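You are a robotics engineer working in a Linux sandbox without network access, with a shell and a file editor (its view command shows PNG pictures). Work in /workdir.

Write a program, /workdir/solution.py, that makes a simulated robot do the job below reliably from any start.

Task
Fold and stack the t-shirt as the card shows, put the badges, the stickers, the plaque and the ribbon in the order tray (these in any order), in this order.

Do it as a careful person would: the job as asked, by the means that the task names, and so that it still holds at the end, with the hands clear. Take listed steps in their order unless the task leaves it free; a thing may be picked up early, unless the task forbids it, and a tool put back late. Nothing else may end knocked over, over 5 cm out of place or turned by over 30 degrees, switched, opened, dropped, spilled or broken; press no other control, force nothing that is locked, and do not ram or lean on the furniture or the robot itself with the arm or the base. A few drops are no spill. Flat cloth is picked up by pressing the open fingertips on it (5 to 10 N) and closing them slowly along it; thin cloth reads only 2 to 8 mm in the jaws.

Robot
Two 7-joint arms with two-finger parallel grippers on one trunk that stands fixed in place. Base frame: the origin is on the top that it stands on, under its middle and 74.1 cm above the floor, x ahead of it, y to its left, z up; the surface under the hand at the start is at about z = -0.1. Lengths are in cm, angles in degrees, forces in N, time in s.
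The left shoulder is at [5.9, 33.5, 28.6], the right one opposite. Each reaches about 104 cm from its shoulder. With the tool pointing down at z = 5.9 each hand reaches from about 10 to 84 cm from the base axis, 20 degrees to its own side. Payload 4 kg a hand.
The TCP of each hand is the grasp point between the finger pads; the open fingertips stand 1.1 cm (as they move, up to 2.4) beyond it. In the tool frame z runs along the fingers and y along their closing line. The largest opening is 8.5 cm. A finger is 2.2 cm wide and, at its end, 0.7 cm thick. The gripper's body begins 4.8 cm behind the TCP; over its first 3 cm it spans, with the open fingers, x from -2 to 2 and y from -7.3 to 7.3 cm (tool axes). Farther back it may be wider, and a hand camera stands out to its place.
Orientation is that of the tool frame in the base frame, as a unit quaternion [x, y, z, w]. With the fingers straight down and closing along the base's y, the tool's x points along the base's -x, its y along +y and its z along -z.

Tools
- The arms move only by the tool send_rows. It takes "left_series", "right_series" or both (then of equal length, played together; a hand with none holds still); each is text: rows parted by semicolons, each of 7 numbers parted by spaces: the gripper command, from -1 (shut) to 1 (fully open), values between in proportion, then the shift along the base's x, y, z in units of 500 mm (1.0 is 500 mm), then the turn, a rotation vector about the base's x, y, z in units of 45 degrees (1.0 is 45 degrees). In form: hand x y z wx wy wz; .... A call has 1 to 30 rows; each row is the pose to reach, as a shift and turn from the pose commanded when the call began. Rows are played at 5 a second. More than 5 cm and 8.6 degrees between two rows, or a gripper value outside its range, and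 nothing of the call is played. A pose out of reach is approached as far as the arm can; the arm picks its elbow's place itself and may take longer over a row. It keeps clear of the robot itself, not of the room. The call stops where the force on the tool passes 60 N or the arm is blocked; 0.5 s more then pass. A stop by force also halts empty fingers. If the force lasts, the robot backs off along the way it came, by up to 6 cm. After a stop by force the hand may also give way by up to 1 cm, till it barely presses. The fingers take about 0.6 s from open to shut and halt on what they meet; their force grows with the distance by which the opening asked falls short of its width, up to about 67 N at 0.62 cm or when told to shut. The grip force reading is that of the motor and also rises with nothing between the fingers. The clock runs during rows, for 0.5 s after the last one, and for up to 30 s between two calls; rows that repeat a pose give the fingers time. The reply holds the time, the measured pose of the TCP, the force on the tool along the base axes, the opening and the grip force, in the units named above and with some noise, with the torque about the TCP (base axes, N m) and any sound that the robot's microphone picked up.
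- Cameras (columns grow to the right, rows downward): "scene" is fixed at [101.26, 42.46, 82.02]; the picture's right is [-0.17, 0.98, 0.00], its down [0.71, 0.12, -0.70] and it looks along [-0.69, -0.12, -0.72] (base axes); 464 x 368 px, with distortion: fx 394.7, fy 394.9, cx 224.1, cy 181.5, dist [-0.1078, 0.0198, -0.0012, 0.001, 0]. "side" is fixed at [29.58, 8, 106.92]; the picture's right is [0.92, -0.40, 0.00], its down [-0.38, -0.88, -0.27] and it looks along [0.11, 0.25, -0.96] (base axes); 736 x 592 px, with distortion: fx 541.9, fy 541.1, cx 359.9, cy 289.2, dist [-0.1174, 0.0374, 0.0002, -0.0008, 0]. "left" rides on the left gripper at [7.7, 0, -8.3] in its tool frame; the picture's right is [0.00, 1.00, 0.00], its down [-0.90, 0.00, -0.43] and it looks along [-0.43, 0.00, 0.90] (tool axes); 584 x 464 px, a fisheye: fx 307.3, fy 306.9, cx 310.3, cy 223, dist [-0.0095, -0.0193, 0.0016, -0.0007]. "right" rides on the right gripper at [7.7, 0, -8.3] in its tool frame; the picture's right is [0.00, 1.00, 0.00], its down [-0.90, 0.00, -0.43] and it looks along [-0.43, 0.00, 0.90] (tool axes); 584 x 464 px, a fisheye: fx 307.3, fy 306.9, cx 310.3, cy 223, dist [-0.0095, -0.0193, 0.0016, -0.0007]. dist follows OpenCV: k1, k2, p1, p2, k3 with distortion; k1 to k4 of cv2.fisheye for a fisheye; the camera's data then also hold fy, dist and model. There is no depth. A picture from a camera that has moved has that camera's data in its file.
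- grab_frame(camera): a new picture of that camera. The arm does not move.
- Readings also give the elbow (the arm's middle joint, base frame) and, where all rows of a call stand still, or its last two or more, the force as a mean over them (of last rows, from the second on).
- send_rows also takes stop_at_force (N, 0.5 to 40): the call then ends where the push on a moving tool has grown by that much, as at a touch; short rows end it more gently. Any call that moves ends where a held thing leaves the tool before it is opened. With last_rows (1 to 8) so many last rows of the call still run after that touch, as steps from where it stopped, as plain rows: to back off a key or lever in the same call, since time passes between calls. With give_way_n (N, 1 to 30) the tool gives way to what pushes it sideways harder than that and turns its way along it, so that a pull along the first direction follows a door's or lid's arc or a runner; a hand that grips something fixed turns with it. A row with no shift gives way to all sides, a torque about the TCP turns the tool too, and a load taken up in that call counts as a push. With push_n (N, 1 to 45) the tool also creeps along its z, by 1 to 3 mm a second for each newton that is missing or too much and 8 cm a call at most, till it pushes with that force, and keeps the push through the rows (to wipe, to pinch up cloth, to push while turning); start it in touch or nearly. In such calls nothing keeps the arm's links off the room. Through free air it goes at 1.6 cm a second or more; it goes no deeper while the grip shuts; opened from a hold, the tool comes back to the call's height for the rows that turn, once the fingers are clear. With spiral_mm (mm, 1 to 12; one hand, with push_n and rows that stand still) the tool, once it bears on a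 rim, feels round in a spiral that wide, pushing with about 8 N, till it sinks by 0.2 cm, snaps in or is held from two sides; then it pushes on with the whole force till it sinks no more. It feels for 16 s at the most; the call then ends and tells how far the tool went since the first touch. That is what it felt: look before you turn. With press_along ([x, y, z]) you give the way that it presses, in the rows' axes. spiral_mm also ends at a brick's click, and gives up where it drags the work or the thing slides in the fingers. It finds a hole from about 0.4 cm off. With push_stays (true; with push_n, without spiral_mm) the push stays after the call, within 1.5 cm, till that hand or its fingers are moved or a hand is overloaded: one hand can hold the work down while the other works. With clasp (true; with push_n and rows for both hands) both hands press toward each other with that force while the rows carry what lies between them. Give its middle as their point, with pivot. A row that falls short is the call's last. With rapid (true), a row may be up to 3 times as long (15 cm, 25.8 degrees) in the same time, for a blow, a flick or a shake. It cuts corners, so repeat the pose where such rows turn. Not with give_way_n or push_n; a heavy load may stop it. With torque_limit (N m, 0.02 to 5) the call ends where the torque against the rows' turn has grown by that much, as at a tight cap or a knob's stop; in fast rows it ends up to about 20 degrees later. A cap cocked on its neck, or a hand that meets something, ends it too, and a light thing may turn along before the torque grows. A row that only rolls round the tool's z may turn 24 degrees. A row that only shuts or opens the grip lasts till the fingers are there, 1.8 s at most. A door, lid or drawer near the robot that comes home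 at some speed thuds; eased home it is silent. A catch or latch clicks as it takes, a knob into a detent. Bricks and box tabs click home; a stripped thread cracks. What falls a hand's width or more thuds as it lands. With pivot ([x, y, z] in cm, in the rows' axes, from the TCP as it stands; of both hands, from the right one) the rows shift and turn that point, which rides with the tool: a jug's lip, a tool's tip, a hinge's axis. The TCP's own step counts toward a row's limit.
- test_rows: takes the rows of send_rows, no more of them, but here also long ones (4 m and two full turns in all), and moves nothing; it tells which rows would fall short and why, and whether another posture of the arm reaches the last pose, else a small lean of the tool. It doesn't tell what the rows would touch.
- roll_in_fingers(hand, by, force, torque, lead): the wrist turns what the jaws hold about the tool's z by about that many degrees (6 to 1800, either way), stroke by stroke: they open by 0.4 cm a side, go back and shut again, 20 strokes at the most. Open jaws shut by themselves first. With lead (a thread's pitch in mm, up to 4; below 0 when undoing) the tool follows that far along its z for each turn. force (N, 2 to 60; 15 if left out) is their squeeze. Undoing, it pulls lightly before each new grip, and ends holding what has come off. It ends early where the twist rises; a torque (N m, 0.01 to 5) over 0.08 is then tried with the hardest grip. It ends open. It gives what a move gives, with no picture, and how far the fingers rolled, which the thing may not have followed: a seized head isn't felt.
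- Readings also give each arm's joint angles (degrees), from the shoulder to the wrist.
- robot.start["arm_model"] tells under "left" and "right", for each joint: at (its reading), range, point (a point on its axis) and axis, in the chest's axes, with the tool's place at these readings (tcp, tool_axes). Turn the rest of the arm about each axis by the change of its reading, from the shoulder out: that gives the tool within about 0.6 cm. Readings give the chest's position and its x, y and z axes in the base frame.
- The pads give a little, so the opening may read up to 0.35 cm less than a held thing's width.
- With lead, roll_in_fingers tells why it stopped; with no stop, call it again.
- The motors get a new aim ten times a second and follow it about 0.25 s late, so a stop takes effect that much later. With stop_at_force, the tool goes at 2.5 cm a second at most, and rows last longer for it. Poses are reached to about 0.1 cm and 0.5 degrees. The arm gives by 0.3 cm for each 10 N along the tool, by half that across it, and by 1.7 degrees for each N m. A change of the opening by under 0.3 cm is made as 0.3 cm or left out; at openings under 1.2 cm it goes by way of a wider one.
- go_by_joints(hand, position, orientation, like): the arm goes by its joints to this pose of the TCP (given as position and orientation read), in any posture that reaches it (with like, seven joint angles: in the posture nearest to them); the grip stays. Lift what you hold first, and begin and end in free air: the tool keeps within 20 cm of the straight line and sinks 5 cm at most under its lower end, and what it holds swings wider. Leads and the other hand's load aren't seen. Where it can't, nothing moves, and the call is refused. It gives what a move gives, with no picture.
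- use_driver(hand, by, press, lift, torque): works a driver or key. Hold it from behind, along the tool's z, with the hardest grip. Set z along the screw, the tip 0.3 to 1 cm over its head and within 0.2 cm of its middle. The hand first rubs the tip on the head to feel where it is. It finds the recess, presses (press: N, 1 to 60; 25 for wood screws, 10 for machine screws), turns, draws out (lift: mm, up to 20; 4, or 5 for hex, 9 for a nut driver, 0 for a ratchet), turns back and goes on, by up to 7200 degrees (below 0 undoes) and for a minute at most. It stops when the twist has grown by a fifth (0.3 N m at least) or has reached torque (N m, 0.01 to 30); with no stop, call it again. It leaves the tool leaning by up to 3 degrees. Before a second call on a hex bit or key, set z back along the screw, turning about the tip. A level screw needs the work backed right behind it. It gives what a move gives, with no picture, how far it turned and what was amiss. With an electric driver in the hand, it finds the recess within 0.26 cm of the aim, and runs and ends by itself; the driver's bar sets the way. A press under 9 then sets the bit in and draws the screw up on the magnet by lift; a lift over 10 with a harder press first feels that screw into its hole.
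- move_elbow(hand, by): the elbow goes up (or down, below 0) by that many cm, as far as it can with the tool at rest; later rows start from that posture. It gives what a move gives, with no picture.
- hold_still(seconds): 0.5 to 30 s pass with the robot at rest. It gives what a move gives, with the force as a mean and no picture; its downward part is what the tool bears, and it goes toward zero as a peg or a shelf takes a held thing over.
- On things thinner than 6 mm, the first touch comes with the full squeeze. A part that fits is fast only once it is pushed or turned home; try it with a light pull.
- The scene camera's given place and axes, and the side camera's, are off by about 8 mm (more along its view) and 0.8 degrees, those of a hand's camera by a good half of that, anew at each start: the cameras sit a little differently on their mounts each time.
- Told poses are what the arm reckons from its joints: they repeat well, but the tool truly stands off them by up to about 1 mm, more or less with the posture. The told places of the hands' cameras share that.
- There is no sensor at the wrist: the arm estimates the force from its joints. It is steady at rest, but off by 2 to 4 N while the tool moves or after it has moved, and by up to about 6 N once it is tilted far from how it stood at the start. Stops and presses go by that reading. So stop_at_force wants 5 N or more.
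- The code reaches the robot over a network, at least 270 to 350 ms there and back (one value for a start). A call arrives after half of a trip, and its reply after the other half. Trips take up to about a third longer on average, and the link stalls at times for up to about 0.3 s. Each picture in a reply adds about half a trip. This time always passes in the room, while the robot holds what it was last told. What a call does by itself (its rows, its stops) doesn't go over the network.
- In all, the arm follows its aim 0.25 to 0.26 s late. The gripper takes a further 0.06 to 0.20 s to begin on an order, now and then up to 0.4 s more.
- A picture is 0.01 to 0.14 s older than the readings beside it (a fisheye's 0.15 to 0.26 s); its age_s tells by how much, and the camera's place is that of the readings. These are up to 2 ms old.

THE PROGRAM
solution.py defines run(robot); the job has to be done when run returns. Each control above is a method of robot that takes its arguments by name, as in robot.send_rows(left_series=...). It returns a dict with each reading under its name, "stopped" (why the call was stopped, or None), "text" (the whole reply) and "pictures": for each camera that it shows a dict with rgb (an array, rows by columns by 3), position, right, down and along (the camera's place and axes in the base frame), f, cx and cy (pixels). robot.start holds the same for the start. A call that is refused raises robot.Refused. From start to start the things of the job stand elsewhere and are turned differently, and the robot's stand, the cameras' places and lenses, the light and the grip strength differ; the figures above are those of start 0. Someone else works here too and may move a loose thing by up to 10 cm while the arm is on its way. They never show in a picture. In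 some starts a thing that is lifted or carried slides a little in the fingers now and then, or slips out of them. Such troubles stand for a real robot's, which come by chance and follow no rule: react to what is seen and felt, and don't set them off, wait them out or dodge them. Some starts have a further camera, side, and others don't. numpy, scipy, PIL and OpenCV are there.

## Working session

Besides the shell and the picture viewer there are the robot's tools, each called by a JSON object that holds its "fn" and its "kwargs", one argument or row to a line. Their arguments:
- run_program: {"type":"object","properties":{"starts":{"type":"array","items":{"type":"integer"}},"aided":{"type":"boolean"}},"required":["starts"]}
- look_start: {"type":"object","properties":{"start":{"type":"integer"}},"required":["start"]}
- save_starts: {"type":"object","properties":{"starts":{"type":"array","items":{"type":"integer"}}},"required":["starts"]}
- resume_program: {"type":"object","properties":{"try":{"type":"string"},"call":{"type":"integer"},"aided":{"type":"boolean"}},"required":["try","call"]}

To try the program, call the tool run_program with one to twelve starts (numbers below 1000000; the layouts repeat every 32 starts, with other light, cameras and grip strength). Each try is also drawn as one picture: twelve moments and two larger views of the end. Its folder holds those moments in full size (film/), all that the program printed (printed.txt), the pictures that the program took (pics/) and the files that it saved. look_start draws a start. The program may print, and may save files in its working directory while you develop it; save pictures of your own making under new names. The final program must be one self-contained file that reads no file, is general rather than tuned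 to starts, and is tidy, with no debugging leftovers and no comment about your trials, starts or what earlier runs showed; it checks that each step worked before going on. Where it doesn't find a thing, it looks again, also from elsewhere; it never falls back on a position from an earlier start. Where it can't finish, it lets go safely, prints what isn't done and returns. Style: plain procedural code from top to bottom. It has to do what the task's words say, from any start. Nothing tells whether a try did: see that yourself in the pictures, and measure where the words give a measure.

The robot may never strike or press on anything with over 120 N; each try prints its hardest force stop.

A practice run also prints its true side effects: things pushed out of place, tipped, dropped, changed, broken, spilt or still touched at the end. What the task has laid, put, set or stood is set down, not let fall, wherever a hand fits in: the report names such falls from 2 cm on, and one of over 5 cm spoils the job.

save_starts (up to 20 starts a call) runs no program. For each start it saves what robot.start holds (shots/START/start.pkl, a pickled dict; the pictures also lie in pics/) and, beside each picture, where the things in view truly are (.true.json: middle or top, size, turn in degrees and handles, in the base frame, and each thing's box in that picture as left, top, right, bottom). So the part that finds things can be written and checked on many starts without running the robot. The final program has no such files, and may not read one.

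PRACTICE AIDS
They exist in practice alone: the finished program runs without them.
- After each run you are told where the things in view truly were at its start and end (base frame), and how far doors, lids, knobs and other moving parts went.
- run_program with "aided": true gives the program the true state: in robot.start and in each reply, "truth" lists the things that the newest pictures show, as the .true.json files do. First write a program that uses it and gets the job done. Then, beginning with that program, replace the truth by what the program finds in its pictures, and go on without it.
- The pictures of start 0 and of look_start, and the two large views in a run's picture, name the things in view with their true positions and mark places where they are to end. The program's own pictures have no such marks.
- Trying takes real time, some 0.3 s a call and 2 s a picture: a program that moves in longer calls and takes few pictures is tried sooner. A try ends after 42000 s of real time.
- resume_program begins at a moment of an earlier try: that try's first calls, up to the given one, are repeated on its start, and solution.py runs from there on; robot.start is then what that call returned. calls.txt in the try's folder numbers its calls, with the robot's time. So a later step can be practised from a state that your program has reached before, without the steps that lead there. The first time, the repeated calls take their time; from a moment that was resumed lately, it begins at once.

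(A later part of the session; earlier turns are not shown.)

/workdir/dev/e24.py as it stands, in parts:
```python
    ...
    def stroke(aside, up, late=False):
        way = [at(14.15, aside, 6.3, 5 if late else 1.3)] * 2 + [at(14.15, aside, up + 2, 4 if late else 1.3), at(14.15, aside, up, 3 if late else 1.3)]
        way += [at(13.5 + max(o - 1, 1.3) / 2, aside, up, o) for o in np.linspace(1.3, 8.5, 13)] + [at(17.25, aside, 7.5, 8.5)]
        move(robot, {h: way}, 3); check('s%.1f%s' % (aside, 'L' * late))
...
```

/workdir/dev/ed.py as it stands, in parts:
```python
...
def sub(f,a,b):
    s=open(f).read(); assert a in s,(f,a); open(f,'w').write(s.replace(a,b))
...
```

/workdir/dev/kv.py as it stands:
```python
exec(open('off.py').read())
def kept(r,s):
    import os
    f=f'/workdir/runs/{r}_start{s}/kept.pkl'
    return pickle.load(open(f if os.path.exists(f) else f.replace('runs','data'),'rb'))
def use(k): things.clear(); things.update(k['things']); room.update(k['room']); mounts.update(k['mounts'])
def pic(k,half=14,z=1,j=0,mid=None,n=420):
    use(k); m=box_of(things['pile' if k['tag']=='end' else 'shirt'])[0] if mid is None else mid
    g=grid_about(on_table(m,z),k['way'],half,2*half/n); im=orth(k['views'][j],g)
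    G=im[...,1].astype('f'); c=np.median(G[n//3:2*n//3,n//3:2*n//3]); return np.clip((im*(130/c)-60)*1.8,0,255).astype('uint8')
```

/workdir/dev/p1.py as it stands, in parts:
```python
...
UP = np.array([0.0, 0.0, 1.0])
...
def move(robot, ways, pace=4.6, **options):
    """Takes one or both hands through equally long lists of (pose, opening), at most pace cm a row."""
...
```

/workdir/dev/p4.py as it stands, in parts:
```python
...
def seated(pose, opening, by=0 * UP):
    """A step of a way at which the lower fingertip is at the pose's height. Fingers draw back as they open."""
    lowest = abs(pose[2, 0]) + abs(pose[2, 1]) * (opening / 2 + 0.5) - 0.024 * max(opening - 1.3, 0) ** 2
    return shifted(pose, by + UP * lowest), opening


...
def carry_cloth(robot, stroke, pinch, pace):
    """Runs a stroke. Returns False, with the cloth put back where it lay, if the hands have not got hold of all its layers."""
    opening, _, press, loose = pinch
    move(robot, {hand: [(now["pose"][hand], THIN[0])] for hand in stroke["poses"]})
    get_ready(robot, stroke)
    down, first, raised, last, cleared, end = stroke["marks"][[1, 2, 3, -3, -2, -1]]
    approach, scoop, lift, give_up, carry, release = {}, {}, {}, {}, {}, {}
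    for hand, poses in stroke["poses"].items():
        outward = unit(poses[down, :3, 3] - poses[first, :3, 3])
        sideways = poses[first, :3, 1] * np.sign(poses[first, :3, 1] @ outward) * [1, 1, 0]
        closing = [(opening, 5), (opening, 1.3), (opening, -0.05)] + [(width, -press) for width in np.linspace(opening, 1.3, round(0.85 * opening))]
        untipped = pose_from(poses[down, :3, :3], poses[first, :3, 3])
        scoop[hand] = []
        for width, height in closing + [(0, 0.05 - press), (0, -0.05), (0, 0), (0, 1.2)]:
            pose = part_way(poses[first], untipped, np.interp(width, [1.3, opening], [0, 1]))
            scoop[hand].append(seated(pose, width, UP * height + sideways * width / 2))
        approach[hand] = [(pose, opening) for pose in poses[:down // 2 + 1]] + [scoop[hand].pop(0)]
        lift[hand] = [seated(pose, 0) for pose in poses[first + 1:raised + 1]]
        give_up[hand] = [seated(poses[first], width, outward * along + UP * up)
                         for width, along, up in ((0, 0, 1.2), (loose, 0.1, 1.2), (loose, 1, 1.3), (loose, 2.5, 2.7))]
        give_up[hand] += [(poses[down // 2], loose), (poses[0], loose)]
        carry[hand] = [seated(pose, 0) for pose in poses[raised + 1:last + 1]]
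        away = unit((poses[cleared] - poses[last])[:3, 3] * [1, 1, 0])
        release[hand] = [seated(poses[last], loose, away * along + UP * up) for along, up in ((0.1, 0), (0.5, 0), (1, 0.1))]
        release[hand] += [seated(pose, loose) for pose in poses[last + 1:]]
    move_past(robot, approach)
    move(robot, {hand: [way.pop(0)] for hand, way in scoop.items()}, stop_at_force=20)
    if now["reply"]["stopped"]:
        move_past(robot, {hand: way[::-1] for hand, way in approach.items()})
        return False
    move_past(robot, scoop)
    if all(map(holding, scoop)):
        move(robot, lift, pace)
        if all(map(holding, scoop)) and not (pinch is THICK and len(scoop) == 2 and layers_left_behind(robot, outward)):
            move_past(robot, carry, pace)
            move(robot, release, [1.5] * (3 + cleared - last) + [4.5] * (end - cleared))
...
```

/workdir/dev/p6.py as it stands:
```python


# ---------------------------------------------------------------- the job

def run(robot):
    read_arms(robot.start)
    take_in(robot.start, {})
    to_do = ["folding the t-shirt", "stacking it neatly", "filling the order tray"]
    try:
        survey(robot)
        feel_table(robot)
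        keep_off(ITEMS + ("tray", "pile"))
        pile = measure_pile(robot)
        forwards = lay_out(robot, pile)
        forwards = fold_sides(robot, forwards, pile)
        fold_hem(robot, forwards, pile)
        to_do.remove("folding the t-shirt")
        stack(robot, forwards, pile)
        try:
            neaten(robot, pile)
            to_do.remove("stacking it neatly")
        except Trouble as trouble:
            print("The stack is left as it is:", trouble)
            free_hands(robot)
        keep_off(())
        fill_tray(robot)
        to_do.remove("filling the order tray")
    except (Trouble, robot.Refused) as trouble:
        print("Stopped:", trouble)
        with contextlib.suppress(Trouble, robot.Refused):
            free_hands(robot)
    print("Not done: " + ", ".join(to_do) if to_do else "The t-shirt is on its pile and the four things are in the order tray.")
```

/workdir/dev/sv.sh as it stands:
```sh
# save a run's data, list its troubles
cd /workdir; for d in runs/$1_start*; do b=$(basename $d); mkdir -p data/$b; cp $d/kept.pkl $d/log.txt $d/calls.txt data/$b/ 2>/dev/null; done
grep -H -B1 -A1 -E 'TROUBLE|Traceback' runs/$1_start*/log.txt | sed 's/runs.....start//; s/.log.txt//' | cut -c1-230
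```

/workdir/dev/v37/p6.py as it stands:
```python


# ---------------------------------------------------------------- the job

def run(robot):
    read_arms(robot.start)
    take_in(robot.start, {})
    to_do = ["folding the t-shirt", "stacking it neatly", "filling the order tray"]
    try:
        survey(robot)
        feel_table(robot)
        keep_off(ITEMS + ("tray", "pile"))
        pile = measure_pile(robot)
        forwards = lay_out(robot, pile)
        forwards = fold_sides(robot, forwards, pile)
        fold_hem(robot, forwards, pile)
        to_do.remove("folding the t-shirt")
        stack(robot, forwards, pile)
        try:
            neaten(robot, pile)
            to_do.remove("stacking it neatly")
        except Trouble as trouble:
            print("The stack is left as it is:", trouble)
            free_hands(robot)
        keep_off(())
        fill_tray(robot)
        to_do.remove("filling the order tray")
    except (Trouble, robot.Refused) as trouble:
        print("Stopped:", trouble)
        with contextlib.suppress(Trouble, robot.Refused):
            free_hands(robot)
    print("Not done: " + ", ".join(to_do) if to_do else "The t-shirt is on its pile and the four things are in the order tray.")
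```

```bash
cd /workdir/dev; pkill -f h1.py; cat /tmp/o1 /tmp/o2; python3 - <<'E'
from ed import *
sub('p4.py','''    approach, scoop, lift, give_up, carry, release = {}, {}, {}, {}, {}, {}
''','''    approach, feel, scoop, lift, give_up, carry, release = ({} for _ in range(7))
''')
sub('p4.py','''        scoop[hand] = []
''','''        steps = []
''')
sub('p4.py','''            scoop[hand].append(seated(pose, width, UP * height + sideways * width / 2))
        approach[hand] = [(pose, opening) for pose in poses[:down // 2 + 1]] + [scoop[hand].pop(0)]
''','''            steps.append(seated(pose, width, UP * height + sideways * width / 2))
        approach[hand] = [(pose, opening) for pose in poses[:down // 2 + 1]] + steps[:1]
        feel[hand], scoop[hand] = steps[1:2], steps[2:]
''')
sub('p4.py','''    move(robot, {hand: [way.pop(0)] for hand, way in scoop.items()}, stop_at_force=20)
''','''    move(robot, feel, stop_at_force=20)
''')
sub('p4.py','''    """Runs a stroke. Returns False, with the cloth put back where it lay, if the hands have not got hold of all its layers."""''',
'''    """Runs a stroke. Returns False, with the cloth left or put back where it lay, if something is in the fingers' way
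    or if they have not got hold of all its layers."""''')
E
```

```text
== 0 4.1 | 0.7 | 1.1 | 1.8 | 6.9 | 1.0 | short 0 315.6
== 1 0.1 | 1.1 | 6.7 | 4.9 | 4.2 | 0.0 | PULL 1.4 | short 0 328.6
== 2 3.5 | 1.0 | 1.4 | 6.1 | 1.3 | 1.4 | short 0 306.9
== 3 0.6 | 1.2 | 5.8 | 2.0 | 11.7 | 0.0 | PULL 2.0 | short 0 354.9
== 4 0.8 | 3.9 | 4.0 | 1.6 | 14.6 | 0.0 | PULL 2.2 | short 0 365.2
== 5 0.7 | 1.0 | 1.7 | 9.9 | 3.0 | 1.0 | short 0 316.6
== 6 0.1 | 1.1 | 3.2 | 5.3 | 0.9 | 5.6 w0.82 l row 1/12 ball 12 tip [ 39.9 -26.4  -1.2] obs [ 0.  0. -1.] q[ 62.  73.  15.  34. -18.  78.  61.]
short 0 w0.82 l row 1/12 ball 12 tip [ 39.9 -26.4  -1.2] obs [ 0.  0. -1.] q[ 62.  73.  15.  34. -18.  78.  61.]329.9
== 7 1.3 | 1.4 | 6.2 | 2.6 | 12.0 | 0.0 | PULL 2.0 | short 0 352.6
== 14 3.5 | 1.2 | 7.4 | 1.5 | 4.2 | 0.0 | PULL 1.3 | short 0 333.7
== 15 0.1 | 1.1 | 2.8 | 0.0 | 1.4 | 0.0 | PULL 1.6 | short 0 351.1
== 16 3.6 | 1.2 | 5.8 | 0.2 | 1.0 | 2.0 | short 0 300.4
== 18 0.9 | 0.1 | 0.1 | 0.0 | 0.9 | 0.0 | PULL 5.9 | 0.1 | short 3 349.6
== 19 0.6 | 0.4 | 6.6 | 0.1 | 0.9 | 3.8 | short 0 303.6
```

```bash
cd /workdir/dev; export OMP_NUM_THREADS=1 OPENBLAS_NUM_THREADS=1; (NEW=1 python3 h1.py 8 9 10 11 12 13 31 > /tmp/o1 2>&1; python3 rp.py 037 1050 > /tmp/o3 2>&1) & NEW=1 python3 h1.py 26 20 21 23 24 25 27 28 29 > /tmp/o2 2>&1; wait; cat /tmp/o1 /tmp/o2; grep -v diverges /tmp/o3
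```

```text
Still running in the background as job /tmp/bash_jobs.1000/18ae361205f5 (pid 13106).
```

```bash
cat /tmp/bash_jobs.1000/18ae361205f5/stdout | cut -c1-200
```

```text
== 8 3.9 w0.80 l row 5/12 ball 14 tip [ 27.1 -27.1   9.7] obs [ 35.6 -29.7  17.3   2.7] q[71. 49. -1. 67.  3. 58. 42.]
1.2 | 7.3 | 0.2 | 1.7 | 0.0 | PULL 2.7 | short 0 337.0
== 9 7.7 | 3.7 | 1.8 | 1.7 | 16.6 | 0.0 | PULL 2.4 | short 0 345.7
== 10 0.2 | 0.4 | 4.3 | 0.2 | 0.9 | 3.5 | short 0 295.9
== 11 0.2 | 1.0 | 1.8 | 0.2 | 1.0 | 6.0 | 4.1 | short 7 319.6
== 12 0.7 | 0.8 | 2.7 | 5.2 | 22.7 | 0.0 | PULL 2.1 | short 0 339.9
== 13 4.5 | 8.0 w0.80 r row 1/8 ball 12 tip [ 32.1 -28.6  -0.5] obs [ 35.  -29.6   2.1   0.9] q[ 11.  33.   3. 138. -12.  11. 157.]
0.8 | 21.4 | 4.7 | 1.5 | short 0 319.9
== 31 0.1 | 1.1 | 4.2 | 2.0 | 1.6 | 0.0 | PULL 2.1 | short 0 350.7
== 26 0.1 | 3.6 | 1.0 | 4.5 | 10.6 | 4.4 | short 0 301.3
== 20 3.4 | 0.4 | 2.2 | 0.6 | 2.9 | 2.0 | short 0 319.2
== 21 0.6 | 1.2 | 3.8 | 0.1 | 4.9 | 0.0 | PULL 3.2 | short 0 343.4
== 23 1.6 | 1.1 | 4.7 | 0.1 | 4.3 | 0.0 | PULL 1.4 | short 0 345.8
== 24 0.2 | 0.3 | 2.6 | 0.4 | 1.3 | 2.3 | short 0 305.5
== 25 0.4 | 6.7 | 1.0 | 0.0 | 3.1 | 12.7 w0.81 r row 1/12 ball 12 tip [46.9 -8.8 -1.4] obs [ 0.  0. -1.] q[ 20.  47. -11. 100.   6.  34.  27.]
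2.4 | short 9 328.4
== 27 0.3 | 1.1 | 4.6 | 12.4 | 7.9 | 0.0 | PULL 1.4 | short 0 341.4
== 28 2.1 | 4.5 | 7.3 | 2.6 | 12.2 | 0.0 | PULL 2.5 | short 0 362.3
== 29 0.1 | 0.4 | 1.8 | 0.3 | 1.9 | 1.4 | short 0 317.1
place [37.2 27.4  0.1] -121.0
place [21.1 15.5  0.1] -41.0
stroke 0.1 
stroke 0.4 
stroke 1.7 1.6
stroke 0.0 1.6
stroke 3.4 
out of pictures
```

```bash
cd /workdir/dev; bash mk.sh p1.py p2.py p3.py p4.py p5.py p6.py dbg.py
```

```text
(no output)
```

{"fn": "run_program", "kwargs": {
  "starts": [1024,1050,2048,2074,2061,2060,2052,2057,2073,2066,2051,2075],
  "aided": true
}}

```text
start 1024: the program ran to its end; ended at 844 s after 324 calls; force stops 0; side effects: none; picture: runs/039_start1024/film.png
truly, at the start (base frame, cm): green t-shirt middle [19.3, 19.2, 3.1], its own corners (two of the hem, then the upper outer ends) [[25.7, 14.5, 0.1], [19.6, 18.5, 0.1], [21.8, 30.0, 0.0], [18.6, 9.8, 0.0]], the middle of its top edge [14.3, 26.3, 0.4], 21% lying open; badges middle [38.5, 32.8, 1.2], turned 133.0 degrees; order tray top [33.2, 52.4, 0.4], turned 56.0 degrees; stickers middle [63.5, 36.4, 1.7], turned 133.0 degrees; plaque middle [49.9, 39.4, 0.9], turned 130.0 degrees; ribbon middle [60.0, 41.8, 1.2], turned -51.0 degrees; order tray middle [33.2, 52.4, 1.5], turned 56.0 degrees; folded green t-shirt middle [57.1, 21.8, 2.9]; folded green t-shirt middle [56.2, 21.8, 0.9]
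truly, at the end (base frame, cm): green t-shirt middle [57.8, 21.0, 4.8], its own corners (two of the hem, then the upper outer ends) [[47.7, 25.8, 5.3], [55.2, 30.2, 5.2], [53.2, 19.8, 4.7], [59.3, 24.7, 5.7]], the middle of its top edge [50.5, 28.4, 4.8], 26% lying open; badges middle [39.0, 55.6, 1.7], turned 146.0 degrees; order tray top [33.3, 52.4, 0.4], turned 56.0 degrees; stickers middle [33.8, 59.3, 2.1], turned -168.0 degrees; plaque middle [34.7, 50.2, 1.3], turned 146.0 degrees; ribbon middle [31.6, 45.6, 1.6], turned -55.0 degrees; order tray middle [33.3, 52.4, 1.5], turned 56.0 degrees

start 1050: the program ran to its end; ended at 1003 s after 413 calls; force stops 0; side effects: none; picture: runs/039_start1050/film.png
truly, at the start (base frame, cm): green t-shirt middle [24.1, 11.9, 2.5], its own corners (two of the hem, then the upper outer ends) [[28.8, 5.5, -0.6], [24.1, 11.2, -0.6], [29.6, 21.5, -0.6], [20.6, 3.1, -0.6]], the middle of its top edge [21.4, 20.2, -0.2], 20% lying open; badges middle [39.6, 33.4, 0.8], turned 136.0 degrees; order tray top [33.4, 53.3, -0.3], turned 25.0 degrees; stickers middle [42.5, 39.6, 0.9], turned 59.0 degrees; plaque middle [50.0, 45.6, 0.3], turned 140.0 degrees; ribbon middle [54.1, 52.8, 0.6], turned 60.0 degrees; order tray middle [33.4, 53.3, 0.7], turned 25.0 degrees; folded green t-shirt middle [59.1, 30.0, 2.3]; folded green t-shirt middle [58.3, 29.9, 0.3]
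truly, at the end (base frame, cm): green t-shirt middle [59.6, 29.1, 4.2], its own corners (two of the hem, then the upper outer ends) [[48.9, 32.7, 4.9], [54.6, 37.8, 4.4], [58.5, 28.8, 3.7], [60.3, 32.1, 4.6]], the middle of its top edge [51.6, 36.2, 4.1], 28% lying open; badges middle [33.2, 55.7, 1.2], turned 115.0 degrees; order tray top [33.4, 53.4, -0.3], turned 25.0 degrees; stickers middle [40.3, 54.7, 1.3], turned 54.0 degrees; plaque middle [29.2, 48.5, 0.7], turned 115.0 degrees; ribbon middle [35.4, 49.6, 1.0], turned 55.0 degrees; order tray middle [33.4, 53.4, 0.7], turned 25.0 degrees; folded green t-shirt middle [59.1, 30.0, 2.0]; folded green t-shirt middle [58.3, 29.9, 0.2]

start 2048: the program ran to its end; ended at 842 s after 324 calls; force stops 0; side effects: none; picture: runs/039_start2048/film.png
truly, at the start (base frame, cm): green t-shirt middle [19.3, 19.2, 3.1], its own corners (two of the hem, then the upper outer ends) [[25.7, 14.5, 0.1], [19.6, 18.5, 0.1], [21.8, 30.0, 0.0], [18.6, 9.8, 0.0]], the middle of its top edge [14.3, 26.3, 0.4], 21% lying open; badges middle [38.5, 32.8, 1.2], turned 133.0 degrees; order tray top [33.2, 52.4, 0.4], turned 56.0 degrees; stickers middle [63.5, 36.4, 1.7], turned 133.0 degrees; plaque middle [49.9, 39.4, 0.9], turned 130.0 degrees; ribbon middle [60.0, 41.8, 1.2], turned -51.0 degrees; order tray middle [33.2, 52.4, 1.5], turned 56.0 degrees; folded green t-shirt middle [57.1, 21.8, 2.9]; folded green t-shirt middle [56.2, 21.8, 0.9]
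truly, at the end (base frame, cm): green t-shirt middle [58.0, 20.9, 4.7], its own corners (two of the hem, then the upper outer ends) [[47.1, 24.9, 5.0], [53.3, 29.9, 4.8], [60.3, 22.4, 4.4], [56.0, 18.6, 4.5]], the middle of its top edge [50.6, 28.9, 4.4], 27% lying open; badges middle [38.9, 55.7, 1.7], turned 146.0 degrees; order tray top [33.2, 52.4, 0.4], turned 56.0 degrees; stickers middle [33.3, 58.9, 2.1], turned 113.0 degrees; plaque middle [34.6, 50.1, 1.3], turned 146.0 degrees; ribbon middle [28.9, 53.4, 1.6], turned -70.0 degrees; order tray middle [33.2, 52.4, 1.5], turned 56.0 degrees; folded green t-shirt middle [57.0, 21.9, 2.7]; folded green t-shirt middle [56.2, 21.8, 0.9]

start 2074: the program ran to its end; ended at 951 s after 403 calls; force stops 0; side effects: none; picture: runs/039_start2074/film.png
truly, at the start (base frame, cm): green t-shirt middle [24.1, 11.9, 2.5], its own corners (two of the hem, then the upper outer ends) [[28.8, 5.5, -0.6], [24.1, 11.2, -0.6], [29.6, 21.5, -0.6], [20.6, 3.1, -0.6]], the middle of its top edge [21.4, 20.2, -0.2], 20% lying open; badges middle [39.6, 33.4, 0.8], turned 136.0 degrees; order tray top [33.4, 53.3, -0.3], turned 25.0 degrees; stickers middle [42.5, 39.6, 0.9], turned 59.0 degrees; plaque middle [50.0, 45.6, 0.3], turned 140.0 degrees; ribbon middle [54.1, 52.8, 0.6], turned 60.0 degrees; order tray middle [33.4, 53.3, 0.7], turned 25.0 degrees; folded green t-shirt middle [59.1, 30.0, 2.3]; folded green t-shirt middle [58.3, 29.9, 0.3]
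truly, at the end (base frame, cm): green t-shirt middle [59.6, 28.9, 4.1], its own corners (two of the hem, then the upper outer ends) [[48.5, 30.9, 4.0], [53.6, 38.2, 4.4], [60.4, 30.1, 3.4], [58.8, 30.3, 5.0]], the middle of its top edge [51.4, 36.1, 3.6], 28% lying open; badges middle [33.2, 55.6, 1.2], turned 115.0 degrees; order tray top [33.4, 53.4, -0.3], turned 25.0 degrees; stickers middle [40.4, 54.6, 1.3], turned 54.0 degrees; plaque middle [29.1, 48.9, 0.7], turned -155.0 degrees; ribbon middle [27.2, 53.3, 1.0], turned 131.0 degrees; order tray middle [33.4, 53.4, 0.7], turned 25.0 degrees; folded green t-shirt middle [59.0, 30.0, 2.0]; folded green t-shirt middle [58.3, 29.9, 0.2]

start 2061: the program ran to its end; ended at 895 s after 356 calls; force stops 0; side effects: none; picture: runs/039_start2061/film.png
truly, at the start (base frame, cm): green t-shirt middle [20.7, -1.1, 2.8], its own corners (two of the hem, then the upper outer ends) [[16.3, -7.7, -0.2], [20.0, -1.4, -0.2], [31.6, -3.1, -0.2], [11.3, -0.9, -0.2]], the middle of its top edge [27.6, 4.2, 0.2], 20% lying open; badges middle [38.2, -28.9, 1.1], turned 48.0 degrees; order tray top [59.6, -29.9, 0.1], turned -42.0 degrees; stickers middle [42.5, -36.8, 1.3], turned -50.0 degrees; plaque middle [49.9, -40.8, 0.7], turned 39.0 degrees; ribbon middle [54.2, -45.9, 1.1], turned 102.0 degrees; folded green t-shirt middle [29.9, -47.2, 2.7]; folded green t-shirt middle [29.8, -46.3, 0.7]; order tray middle [59.6, -29.9, 1.1], turned -42.0 degrees
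truly, at the end (base frame, cm): green t-shirt middle [29.5, -47.8, 4.6], its own corners (two of the hem, then the upper outer ends) [[31.7, -38.8, 4.8], [38.1, -42.7, 4.4], [28.2, -45.4, 3.9], [26.1, -45.7, 5.0]], the middle of its top edge [36.6, -39.0, 4.1], 28% lying open; badges middle [61.1, -35.9, 1.4], turned 48.0 degrees; order tray top [59.8, -29.9, 0.1], turned -42.0 degrees; stickers middle [65.8, -30.7, 1.7], turned -43.0 degrees; plaque middle [55.9, -31.1, 1.1], turned 47.0 degrees; ribbon middle [60.0, -26.1, 1.5], turned 75.0 degrees; order tray middle [59.8, -29.9, 1.1], turned -42.0 degrees; folded green t-shirt middle [29.9, -47.2, 2.4]; folded green t-shirt middle [29.9, -46.3, 0.6]

start 2060: the program ran to its end; ended at 886 s after 344 calls; force stops 0; side effects: none; picture: runs/039_start2060/film.png
truly, at the start (base frame, cm): green t-shirt middle [22.8, -1.8, 3.1], its own corners (two of the hem, then the upper outer ends) [[19.9, -9.1, 0.0], [22.2, -2.2, 0.0], [33.8, -1.5, 0.0], [13.5, -3.5, 0.0]], the middle of its top edge [28.4, 4.9, 0.4], 21% lying open; badges middle [38.5, -28.8, 1.3], turned 27.0 degrees; order tray top [62.2, -22.7, 0.3], turned -27.0 degrees; stickers middle [45.2, -32.1, 1.4], turned -40.0 degrees; plaque middle [49.6, -40.9, 0.8], turned 48.0 degrees; ribbon middle [54.4, -46.5, 1.2], turned -69.0 degrees; folded green t-shirt middle [34.2, -50.9, 2.9]; folded green t-shirt middle [34.1, -50.1, 0.9]; order tray middle [62.2, -22.7, 1.3], turned -27.0 degrees
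truly, at the end (base frame, cm): green t-shirt middle [33.0, -52.3, 4.7], its own corners (two of the hem, then the upper outer ends) [[36.1, -40.8, 5.3], [42.0, -50.8, 4.7], [31.0, -50.9, 5.3], [35.0, -54.7, 5.6]], the middle of its top edge [39.1, -44.5, 6.3], 27% lying open; badges middle [65.4, -27.5, 1.7], turned -27.0 degrees; order tray top [62.3, -22.7, 0.3], turned -27.0 degrees; stickers middle [67.8, -21.9, 1.8], turned -37.0 degrees; plaque middle [58.1, -24.3, 1.2], turned 63.0 degrees; ribbon middle [61.3, -18.2, 1.6], turned -67.0 degrees; order tray middle [62.3, -22.7, 1.3], turned -27.0 degrees

start 2052: the program ran to its end; ended at 1048 s after 432 calls; force stops 0; side effects: none; picture: runs/039_start2052/film.png
truly, at the start (base frame, cm): green t-shirt middle [25.9, -9.2, 3.0], its own corners (two of the hem, then the upper outer ends) [[19.2, -13.4, 0.0], [25.2, -9.2, 0.0], [35.0, -15.5, -0.1], [17.4, -5.1, -0.1]], the middle of its top edge [34.4, -7.2, 0.3], 20% lying open; badges middle [39.7, -28.0, 1.2], turned 68.0 degrees; order tray top [55.4, -17.9, 0.2], turned -34.0 degrees; stickers middle [47.0, -34.1, 1.5], turned -37.0 degrees; plaque middle [56.1, -37.3, 0.8], turned -30.0 degrees; ribbon middle [53.3, -51.1, 1.1], turned 151.0 degrees; folded green t-shirt middle [36.1, -48.9, 2.8]; folded green t-shirt middle [35.9, -48.0, 0.8]; order tray middle [55.4, -17.9, 1.3], turned -34.0 degrees
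truly, at the end (base frame, cm): green t-shirt middle [35.3, -49.3, 4.7], its own corners (two of the hem, then the upper outer ends) [[36.8, -38.7, 5.0], [43.1, -43.7, 4.7], [34.0, -49.4, 4.8], [32.3, -47.5, 4.6]], the middle of its top edge [42.3, -39.9, 4.0], 29% lying open; badges middle [58.2, -24.3, 1.6], turned 56.0 degrees; order tray top [55.5, -17.9, 0.2], turned -34.0 degrees; stickers middle [62.1, -18.4, 1.9], turned -48.0 degrees; plaque middle [52.7, -19.9, 1.2], turned -33.0 degrees; ribbon middle [55.4, -15.1, 1.5], turned 124.0 degrees; order tray middle [55.5, -17.9, 1.3], turned -34.0 degrees; folded green t-shirt middle [36.1, -48.8, 2.6]; folded green t-shirt middle [35.9, -48.0, 0.8]

start 2057: the program ran to its end; ended at 960 s after 378 calls; force stops 0; side effects: none; picture: runs/039_start2057/film.png
truly, at the start (base frame, cm): green t-shirt middle [18.6, -3.4, 3.0], its own corners (two of the hem, then the upper outer ends) [[14.1, -9.9, 0.0], [17.9, -3.7, 0.0], [29.4, -5.6, -0.1], [9.2, -3.0, -0.1]], the middle of its top edge [25.6, 1.8, 0.3], 21% lying open; badges middle [39.7, -29.8, 1.2], turned 23.0 degrees; order tray top [53.8, -18.9, 0.2], turned -26.0 degrees; stickers middle [44.0, -36.6, 1.5], turned -54.0 degrees; plaque middle [50.6, -41.1, 0.9], turned 39.0 degrees; ribbon middle [55.3, -47.6, 1.1], turned -51.0 degrees; folded green t-shirt middle [28.2, -47.9, 2.8]; folded green t-shirt middle [28.1, -47.0, 0.8]; order tray middle [53.8, -18.9, 1.4], turned -26.0 degrees
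truly, at the end (base frame, cm): green t-shirt middle [26.9, -48.3, 4.7], its own corners (two of the hem, then the upper outer ends) [[31.4, -38.1, 4.9], [35.6, -43.7, 5.2], [25.7, -45.7, 5.1], [30.3, -48.4, 4.7]], the middle of its top edge [34.7, -40.5, 5.4], 28% lying open; badges middle [58.8, -23.8, 1.6], turned 63.0 degrees; order tray top [54.3, -19.3, 0.2], turned -27.0 degrees; stickers middle [53.4, -20.0, 1.9], turned -52.0 degrees; plaque middle [49.6, -14.2, 1.3], turned 63.0 degrees; ribbon middle [58.3, -16.9, 1.5], turned -78.0 degrees; order tray middle [54.3, -19.3, 1.4], turned -27.0 degrees

start 2073: the program ran to its end; ended at 910 s after 367 calls; force stops 0; side effects: none; picture: runs/039_start2073/film.png
truly, at the start (base frame, cm): green t-shirt middle [30.9, -13.2, 2.7], its own corners (two of the hem, then the upper outer ends) [[23.2, -15.0, -0.4], [30.2, -13.0, -0.4], [37.4, -22.2, -0.4], [24.3, -6.6, -0.4]], the middle of its top edge [39.6, -14.1, 0.0], 21% lying open; badges middle [25.4, -42.5, 0.9], turned -7.0 degrees; order tray top [44.2, -52.2, -0.1], turned -115.0 degrees; stickers middle [25.1, -51.6, 1.2], turned -90.0 degrees; plaque middle [24.6, -58.0, 0.5], turned -2.0 degrees; ribbon middle [22.5, -67.1, 0.8], turned -120.0 degrees; order tray middle [44.2, -52.2, 1.1], turned -115.0 degrees; folded green t-shirt middle [6.8, -52.7, 2.5]; folded green t-shirt middle [7.3, -52.1, 0.5]
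truly, at the end (base frame, cm): green t-shirt middle [6.6, -52.5, 4.4], its own corners (two of the hem, then the upper outer ends) [[17.2, -47.6, 4.1], [18.1, -57.9, 5.0], [5.4, -51.2, 4.6], [5.9, -52.4, 5.2]], the middle of its top edge [16.5, -51.6, 4.1], 29% lying open; badges middle [39.9, -56.6, 1.3], turned -114.0 degrees; order tray top [44.2, -52.2, -0.1], turned -115.0 degrees; stickers middle [45.2, -58.5, 1.6], turned 6.0 degrees; plaque middle [43.0, -48.9, 0.9], turned -25.0 degrees; ribbon middle [48.9, -52.0, 1.2], turned -86.0 degrees; order tray middle [44.2, -52.2, 1.1], turned -115.0 degrees; folded green t-shirt middle [6.6, -52.8, 2.2]; folded green t-shirt middle [7.3, -52.1, 0.4]

start 2066: the program ran to its end; ended at 905 s after 358 calls; force stops 0; side effects: none; picture: runs/039_start2066/film.png
truly, at the start (base frame, cm): green t-shirt middle [26.5, -27.5, 2.8], its own corners (two of the hem, then the upper outer ends) [[18.6, -28.1, -0.2], [25.8, -27.2, -0.2], [31.6, -37.3, -0.3], [20.9, -19.9, -0.3]], the middle of its top edge [34.9, -29.6, 0.2], 20% lying open; badges middle [28.6, -56.7, 1.0], turned -3.0 degrees; order tray top [43.7, -60.9, 0.0], turned -86.0 degrees; stickers middle [20.1, -53.4, 1.2], turned -105.0 degrees; plaque middle [27.0, -70.4, 0.7], turned -1.0 degrees; ribbon middle [28.1, -64.5, 0.9], turned -100.0 degrees; folded green t-shirt middle [2.7, -61.3, 2.6]; folded green t-shirt middle [3.3, -60.7, 0.6]
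truly, at the end (base frame, cm): green t-shirt middle [1.9, -61.3, 4.5], its own corners (two of the hem, then the upper outer ends) [[12.7, -57.3, 5.1], [11.0, -63.4, 4.6], [1.3, -60.9, 4.2], [3.4, -65.1, 5.3]], the middle of its top edge [11.6, -60.9, 4.2], 27% lying open; badges middle [42.0, -66.8, 1.4], turned 4.0 degrees; order tray top [43.7, -61.0, 0.0], turned -86.0 degrees; stickers middle [41.9, -60.8, 1.5], turned 166.0 degrees; plaque middle [46.2, -55.5, 1.0], turned 4.0 degrees; ribbon middle [48.5, -67.3, 1.3], turned -156.0 degrees; order tray middle [43.7, -61.0, 1.1], turned -86.0 degrees

start 2051: the program ran to its end; ended at 922 s after 361 calls; force stops 0; side effects: none; picture: runs/039_start2051/film.png
truly, at the start (base frame, cm): green t-shirt middle [30.7, -11.9, 2.2], its own corners (two of the hem, then the upper outer ends) [[24.0, -16.2, -0.8], [29.9, -11.9, -0.8], [39.8, -18.1, -0.8], [22.1, -7.9, -0.8]], the middle of its top edge [39.1, -9.8, -0.4], 21% lying open; badges middle [41.3, -27.1, 0.5], turned 34.0 degrees; order tray top [63.5, -24.3, -0.5], turned -81.0 degrees; stickers middle [49.1, -33.9, 0.6], turned -31.0 degrees; plaque middle [49.4, -43.1, 0.0], turned 49.0 degrees; ribbon middle [46.5, -56.6, 0.4], turned -19.0 degrees; folded green t-shirt middle [31.0, -50.5, 2.1]; folded green t-shirt middle [30.9, -49.6, 0.1]; order tray middle [63.5, -24.3, 0.5], turned -81.0 degrees
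truly, at the end (base frame, cm): green t-shirt middle [29.6, -51.3, 3.9], its own corners (two of the hem, then the upper outer ends) [[33.3, -41.5, 4.0], [39.0, -45.9, 4.3], [30.8, -52.7, 3.9], [28.2, -49.7, 3.6]], the middle of its top edge [36.7, -43.2, 3.9], 27% lying open; badges middle [61.6, -30.0, 0.8], turned 9.0 degrees; order tray top [63.5, -24.3, -0.5], turned -81.0 degrees; stickers middle [68.4, -28.8, 1.0], turned -97.0 degrees; plaque middle [60.6, -23.6, 0.4], turned 99.0 degrees; ribbon middle [65.8, -21.5, 0.8], turned 5.0 degrees; order tray middle [63.5, -24.3, 0.5], turned -81.0 degrees

start 2075: the program ran to its end; ended at 1004 s after 404 calls; force stops 0; side effects: none; picture: runs/039_start2075/film.png
truly, at the start (base frame, cm): green t-shirt middle [24.2, -7.6, 2.5], its own corners (two of the hem, then the upper outer ends) [[21.9, -15.2, -0.5], [23.6, -8.2, -0.5], [35.2, -6.4, -0.6], [15.1, -10.2, -0.6]], the middle of its top edge [29.2, -0.5, -0.2], 20% lying open; badges middle [37.6, -33.1, 0.6], turned 47.0 degrees; order tray top [56.3, -29.2, -0.3], turned -46.0 degrees; stickers middle [44.7, -37.9, 1.0], turned -27.0 degrees; plaque middle [50.4, -44.1, 0.4], turned 44.0 degrees; ribbon middle [57.4, -49.4, 0.6], turned 28.0 degrees; folded green t-shirt middle [34.5, -53.5, 2.3]; folded green t-shirt middle [34.3, -52.7, 0.3]; order tray middle [56.3, -29.2, 0.9], turned -46.0 degrees
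truly, at the end (base frame, cm): green t-shirt middle [33.6, -55.0, 4.1], its own corners (two of the hem, then the upper outer ends) [[35.8, -42.3, 4.6], [42.0, -47.3, 4.6], [32.5, -56.3, 3.5], [30.8, -55.5, 4.2]], the middle of its top edge [38.5, -46.7, 4.6], 28% lying open; badges middle [57.7, -34.7, 1.1], turned 44.0 degrees; order tray top [56.3, -29.2, -0.3], turned -46.0 degrees; stickers middle [60.2, -28.1, 1.4], turned -14.0 degrees; plaque middle [52.8, -29.6, 0.8], turned 43.0 degrees; ribbon middle [53.2, -23.0, 1.1], turned 101.0 degrees; order tray middle [56.3, -29.2, 0.9], turned -46.0 degrees; folded green t-shirt middle [34.5, -53.5, 2.1]; folded green t-shirt middle [34.3, -52.7, 0.3]
```

```bash
cd /workdir/dev; bash sv.sh 039; tail -qn1 ../runs/039_start*/log.txt | sort | uniq -c; grep -h "guard" ../runs/039_start*/log.txt | grep -o 'Fz[-0-9.]*' | sed 's/Fz//' | sort -n | sed -n '1p;$p'; grep -H "cramped" ../runs/039_start*/log.txt | grep -v "cramped 0\." | cut -c1-90; OMP_NUM_THREADS=1 python3 ev.py 039
```

```text
2052-   grip 2.52 2.57 0.1
2052:[3505s t=875.5] TROUBLE the fingers missed the plaque l: [30.5 12.9 22.8] Fz0.6 w8.52 g0.2 r: [ 56.1 -37.3   0.2] Fz1.7 w2.57 g0.1 
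2052-[  40.2    5.     1.2  112.     0.    63.  -119.7] [ -6.9  46.   -2.7  94.6   2.9  39.4 152.9] []
--
2073-plaque right cost 0.1 [ 24.6 -57.9  -0.5] [6.9 4.2 4.2 6.4]
2073:[3737s t=770.1] TROUBLE the plaque has been moved l: [49.3 22.8 21.5] Fz0.1 w8.47 g0.0 r: [ 24.6 -57.9   7.6] Fz0.3 w8.51 g0.1 
2073-[12.4 22.1 -0.6 91.9  0.  66.2 16.5] [ -47.9   20.6    7.2  128.5   -5.    31.2 -122.9] []
     12 The t-shirt is on its pile and the four things are in the order tray.
-1.1
4.9
1024 corners (0.4,-8.7) (0.1,8.9) (20.1,8.8) (20.2,-9.2) neck (20.3,0.2) hem (20.5,-3.6) (18.3,4.8) top 7.1
1050 corners (0.2,-9.6) (0.1,8.6) (19.8,8.7) (20.8,-9.5) neck (20.6,0.1) hem (20.5,-4.3) (19.3,3.3) top 7.0
2048 corners (0.2,-8.8) (0.5,8.6) (19.8,9.1) (19.6,-9.6) neck (20.5,0.6) hem (20.1,-4.7) (19.3,3.3) top 6.9
2051 corners (-0.6,-9.0) (0.4,9.5) (19.9,8.5) (18.7,-10.2) neck (20.0,-0.4) hem (19.0,-4.1) (19.5,3.1) top 6.7
2052 corners (0.9,-8.4) (0.7,10.1) (21.4,8.2) (19.0,-10.4) neck (21.9,-0.1) hem (19.5,-5.2) (19.3,2.8) top 6.9
2057 corners (-0.1,-9.0) (0.2,8.7) (19.7,8.7) (20.3,-9.0) neck (20.7,-0.2) hem (20.0,-4.2) (19.1,2.7) top 7.1
2060 corners (-0.4,-8.7) (-0.1,9.5) (20.2,7.2) (20.0,-8.7) neck (18.8,-0.6) hem (19.5,-5.3) (16.1,5.8) top 6.7
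2061 corners (0.9,-8.2) (0.9,9.8) (21.3,8.9) (20.1,-8.6) neck (21.5,-0.5) hem (18.3,-4.2) (19.9,3.1) top 6.8
2066 corners (0.5,-9.6) (0.1,8.8) (20.8,8.7) (21.1,-9.5) neck (19.8,-0.4) hem (20.9,-4.0) (19.2,2.1) top 7.2
2073 corners (1.9,-9.8) (1.2,9.3) (22.2,10.0) (22.0,-9.3) neck (20.6,-0.2) hem (21.5,-4.2) (21.8,6.2) top 6.8
2074 corners (0.1,-9.5) (0.6,9.9) (20.1,9.4) (19.1,-10.2) neck (20.7,0.1) hem (19.6,-5.7) (20.3,3.1) top 6.8
2075 corners (-0.2,-8.7) (0.4,10.1) (20.8,8.6) (20.6,-9.4) neck (18.8,-0.4) hem (20.9,-5.1) (20.4,2.8) top 6.7
```

View /workdir/dev/a.png

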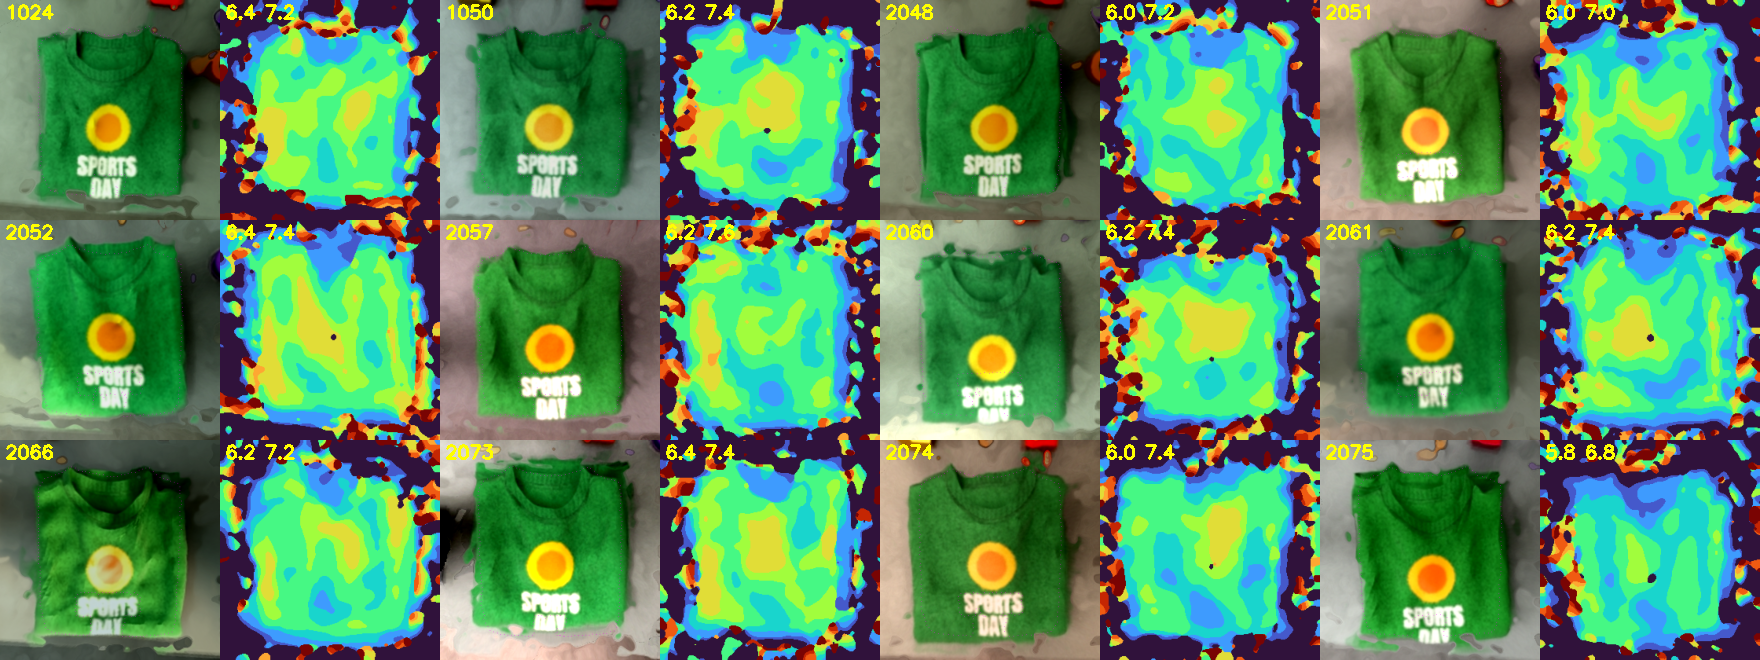

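```bash
cd /workdir/dev; grep -v -E "truth|grip |guard" ../runs/039_start2073/log.txt | sed -n '/hem \[/,/cost 0.. \[/p' | cut -c1-150; I=0 OMP_NUM_THREADS=1 python3 ev.py 039 2073 2066; cp a.png b.png; OMP_NUM_THREADS=1 python3 ev.py 039 2073 2066;  python3 -c "
import cv2,numpy as np; cv2.imwrite('a.png',np.vstack([cv2.imread('b.png')[:,:880],cv2.imread('a.png')[:,:880]]))"; grep -v -E "truth|guard" ../runs/039_start2074/log.txt | sed -n '/\] end/,$p' | cut -c1-110 | grep -v "grip " ; grep -c "grip " ../runs/039_start2074/log.txt
```

```text
[2029s t=364.6] hem [23.  20.7] l: [ 37.3 -15.8  24.5] Fz-0.6 w8.51 g0.0 r: [ 46.  -52.4  21.5] Fz-0.4 w8.51 g0.0 
stroke cost 0.0  cramped 0.0 [1. 0. 0. 0. 0. 1. 1. 0. 2. 1.]
[2115s t=379.8] pinched l: [ 28.9 -12.    0.6] Fz-0.3 w0.44 g8.6 r: [ 46.  -52.4  21.5] Fz-0.5 w8.51 g0.1 
[2191s t=383.4] carried l: [21.5 -9.1  0.4] Fz0.1 w0.44 g8.5 r: [ 46.  -52.4  21.5] Fz-0.4 w8.51 g0.1 
[2244s t=404.5] pull [22.7 20.6] l: [ 29.6 -12.4  24.5] Fz-0.2 w8.51 g0.1 r: [ 46.  -52.4  21.5] Fz-0.4 w8.51 g0.1 
stroke cost 18.5  cramped 0.0 [ 12.  10.  19.  11.  12.  16. 108.  79.  31.  38.  38.  35.  33.] [ 7. 11. 20. 11. 12.  8.  4.  8. 22. 46. 47. 45. 37.]
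[2382s t=425.9] pinched l: [ 33.3 -20.5   1. ] Fz1.0 w0.64 g66.4 r: [37.5 -8.   1. ] Fz-0.8 w0.68 g67.4 
[2484s t=427.7] lifted, left behind: False l: [ 30.  -19.3  10.8] Fz-1.3 w0.64 g65.9 r: [34.2 -6.8 10.8] Fz-1.6 w0.68 g67.3 
[3077s t=445.4] carried l: [ 21.  -44.9   5.4] Fz-1.8 w0.55 g61.4 r: [ 21.8 -58.1   5.2] Fz0.7 w0.64 g61.7 
[3158s t=470.9] end [28.7 20.7] l: [49.3 22.8 21.5] Fz-0.2 w8.47 g0.0 r: [  6.8 -52.3  26.5] Fz-0.4 w8.51 g0.1 
   off [8.9 0.8]
     go right 2 by 146 in 8.5 s, off 15.0
stroke cost 1.8  cramped 0.0 [ 4. 11. 20. 12. 11. 10.  9.  9.  6.  0.]
[3244s t=489.5] pinched l: [49.3 22.8 21.5] Fz-0.3 w8.47 g0.0 r: [  8.4 -53.    5.7] Fz-2.1 w0.35 g12.3 
[3311s t=493.3] carried l: [49.3 22.8 21.4] Fz-0.3 w8.47 g0.2 r: [ -2.3 -52.9   5.3] Fz-0.7 w0.35 g12.2 
     go right 2 by 32 in 2.8 s, off 6.0
     go right 2 by 30 in 2.6 s, off 15.5
[3556s t=545.3] end [21.7 20.2] l: [49.3 22.8 21.4] Fz0.0 w8.47 g0.1 r: [ 10.9 -52.6  26.5] Fz-1.3 w8.51 g0.1 
   off [-0.   0.1]
badges right cost 8.4 [ 25.4 -42.4  -0.5] [6.9 4.7 4.7 6.9]
[3652s t=664.9] lower l: [49.3 22.8 21.5] Fz0.1 w8.47 g0.0 r: [ 39.9 -56.7  -0.3] Fz1.3 w4.31 g0.1 
stickers right cost 0.4 [ 25.2 -51.7  -0.5] [5.4 4.8 5.3 7.5]
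2073 corners (9.7,-8.7) (9.9,10.1) (30.3,9.6) (29.2,-9.4) neck (28.7,-0.1) hem (29.1,-4.4) (28.9,6.0) top 7.8
2066 corners (3.2,-9.7) (3.4,9.0) (23.3,8.4) (23.3,-9.1) neck (22.6,-0.7) hem (23.2,-4.0) (21.7,1.9) top 8.1
2073 corners (1.9,-9.8) (1.2,9.3) (22.2,10.0) (22.0,-9.3) neck (20.6,-0.2) hem (21.5,-4.2) (21.8,6.2) top 6.8
2066 corners (0.5,-9.6) (0.1,8.8) (20.8,8.7) (21.1,-9.5) neck (19.8,-0.4) hem (20.9,-4.0) (19.2,2.1) top 7.2
[2740s t=552.5] end [22.6 20.1] l: [59.1 29.7 26.3] Fz1.7 w8.51 g0.0 r: [ 49.3 -22.8  21.5] Fz-0.6 w8.51 g0.1 
   off [0.  0.6]
[3065s t=599.7] end [22.6 20.6] l: [59.  29.5 26.3] Fz1.1 w8.51 g0.1 r: [ 49.3 -22.8  21.5] Fz0.2 w8.51 g0.1 
   off [-0.   0.5]
stickers left cost 0.0 [42.4 39.6 -0.7] [5.2 5.2 5.3 7.5]
[3183s t=720.9] lower l: [40.3 54.6  0.1] Fz1.7 w4.81 g19.5 r: [ 49.3 -22.8  21.5] Fz0.4 w8.51 g0.0 stopped in
badges left cost 0.1 [39.6 33.4 -0.7] [6.9 4.5 4.5 6.7]
[3247s t=794.4] lower l: [33.2 55.7 -0. ] Fz1.7 w4.21 g1.3 r: [ 49.3 -22.8  21.4] Fz0.3 w8.51 g0.1 stopped in 
plaque left cost 0.2 [50.  45.7 -0.7] [6.8 4.2 4.2 6.4]
[3299s t=852.3] lower l: [29.1 48.9  0. ] Fz0.3 w4.12 g20.1 r: [ 49.3 -22.8  21.4] Fz0.2 w8.51 g0.0 stopped in
ribbon left cost 0.1 [54.1 52.7 -0.7] [4.2 4.2 4.2 6.4]
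[3363s t=921.3] lower l: [27.2 53.3  0. ] Fz2.2 w4.32 g5.5 r: [ 49.3 -22.8  21.4] Fz0.2 w8.51 g0.1 stopped in 
[3391s t=949.9] tray [21.9 15.1] l: [33.4 53.3 23.3] Fz1.9 w8.51 g0.1 r: [ 49.3 -22.8  21.4] Fz0.1 w8.51 g0.0 
The t-shirt is on its pile and the four things are in the order tray.
25
```

View /workdir/dev/a.png

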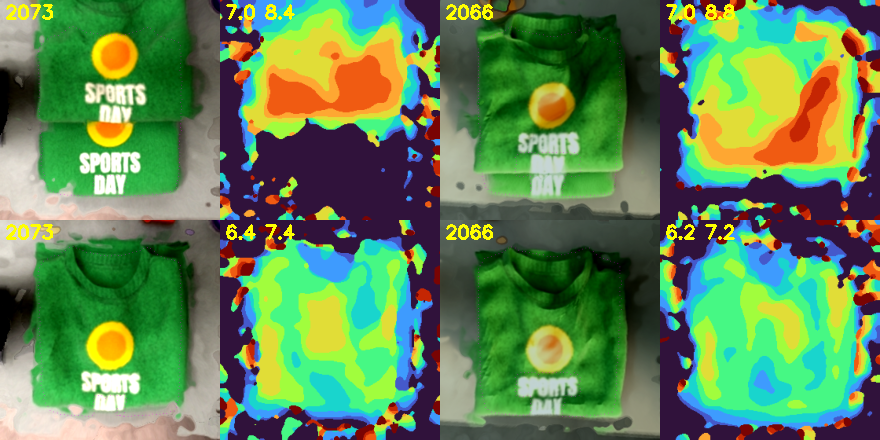

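```bash
cd /workdir/dev; bash mk.sh p1.py p2.py p3.py p4.py p5.py p6.py; mkdir -p v40; cp p?.py v40/; md5sum ../solution.py
```

```text
cbbe5c3c32f18d98e01c9ad65d07aaca  ../solution.py
```

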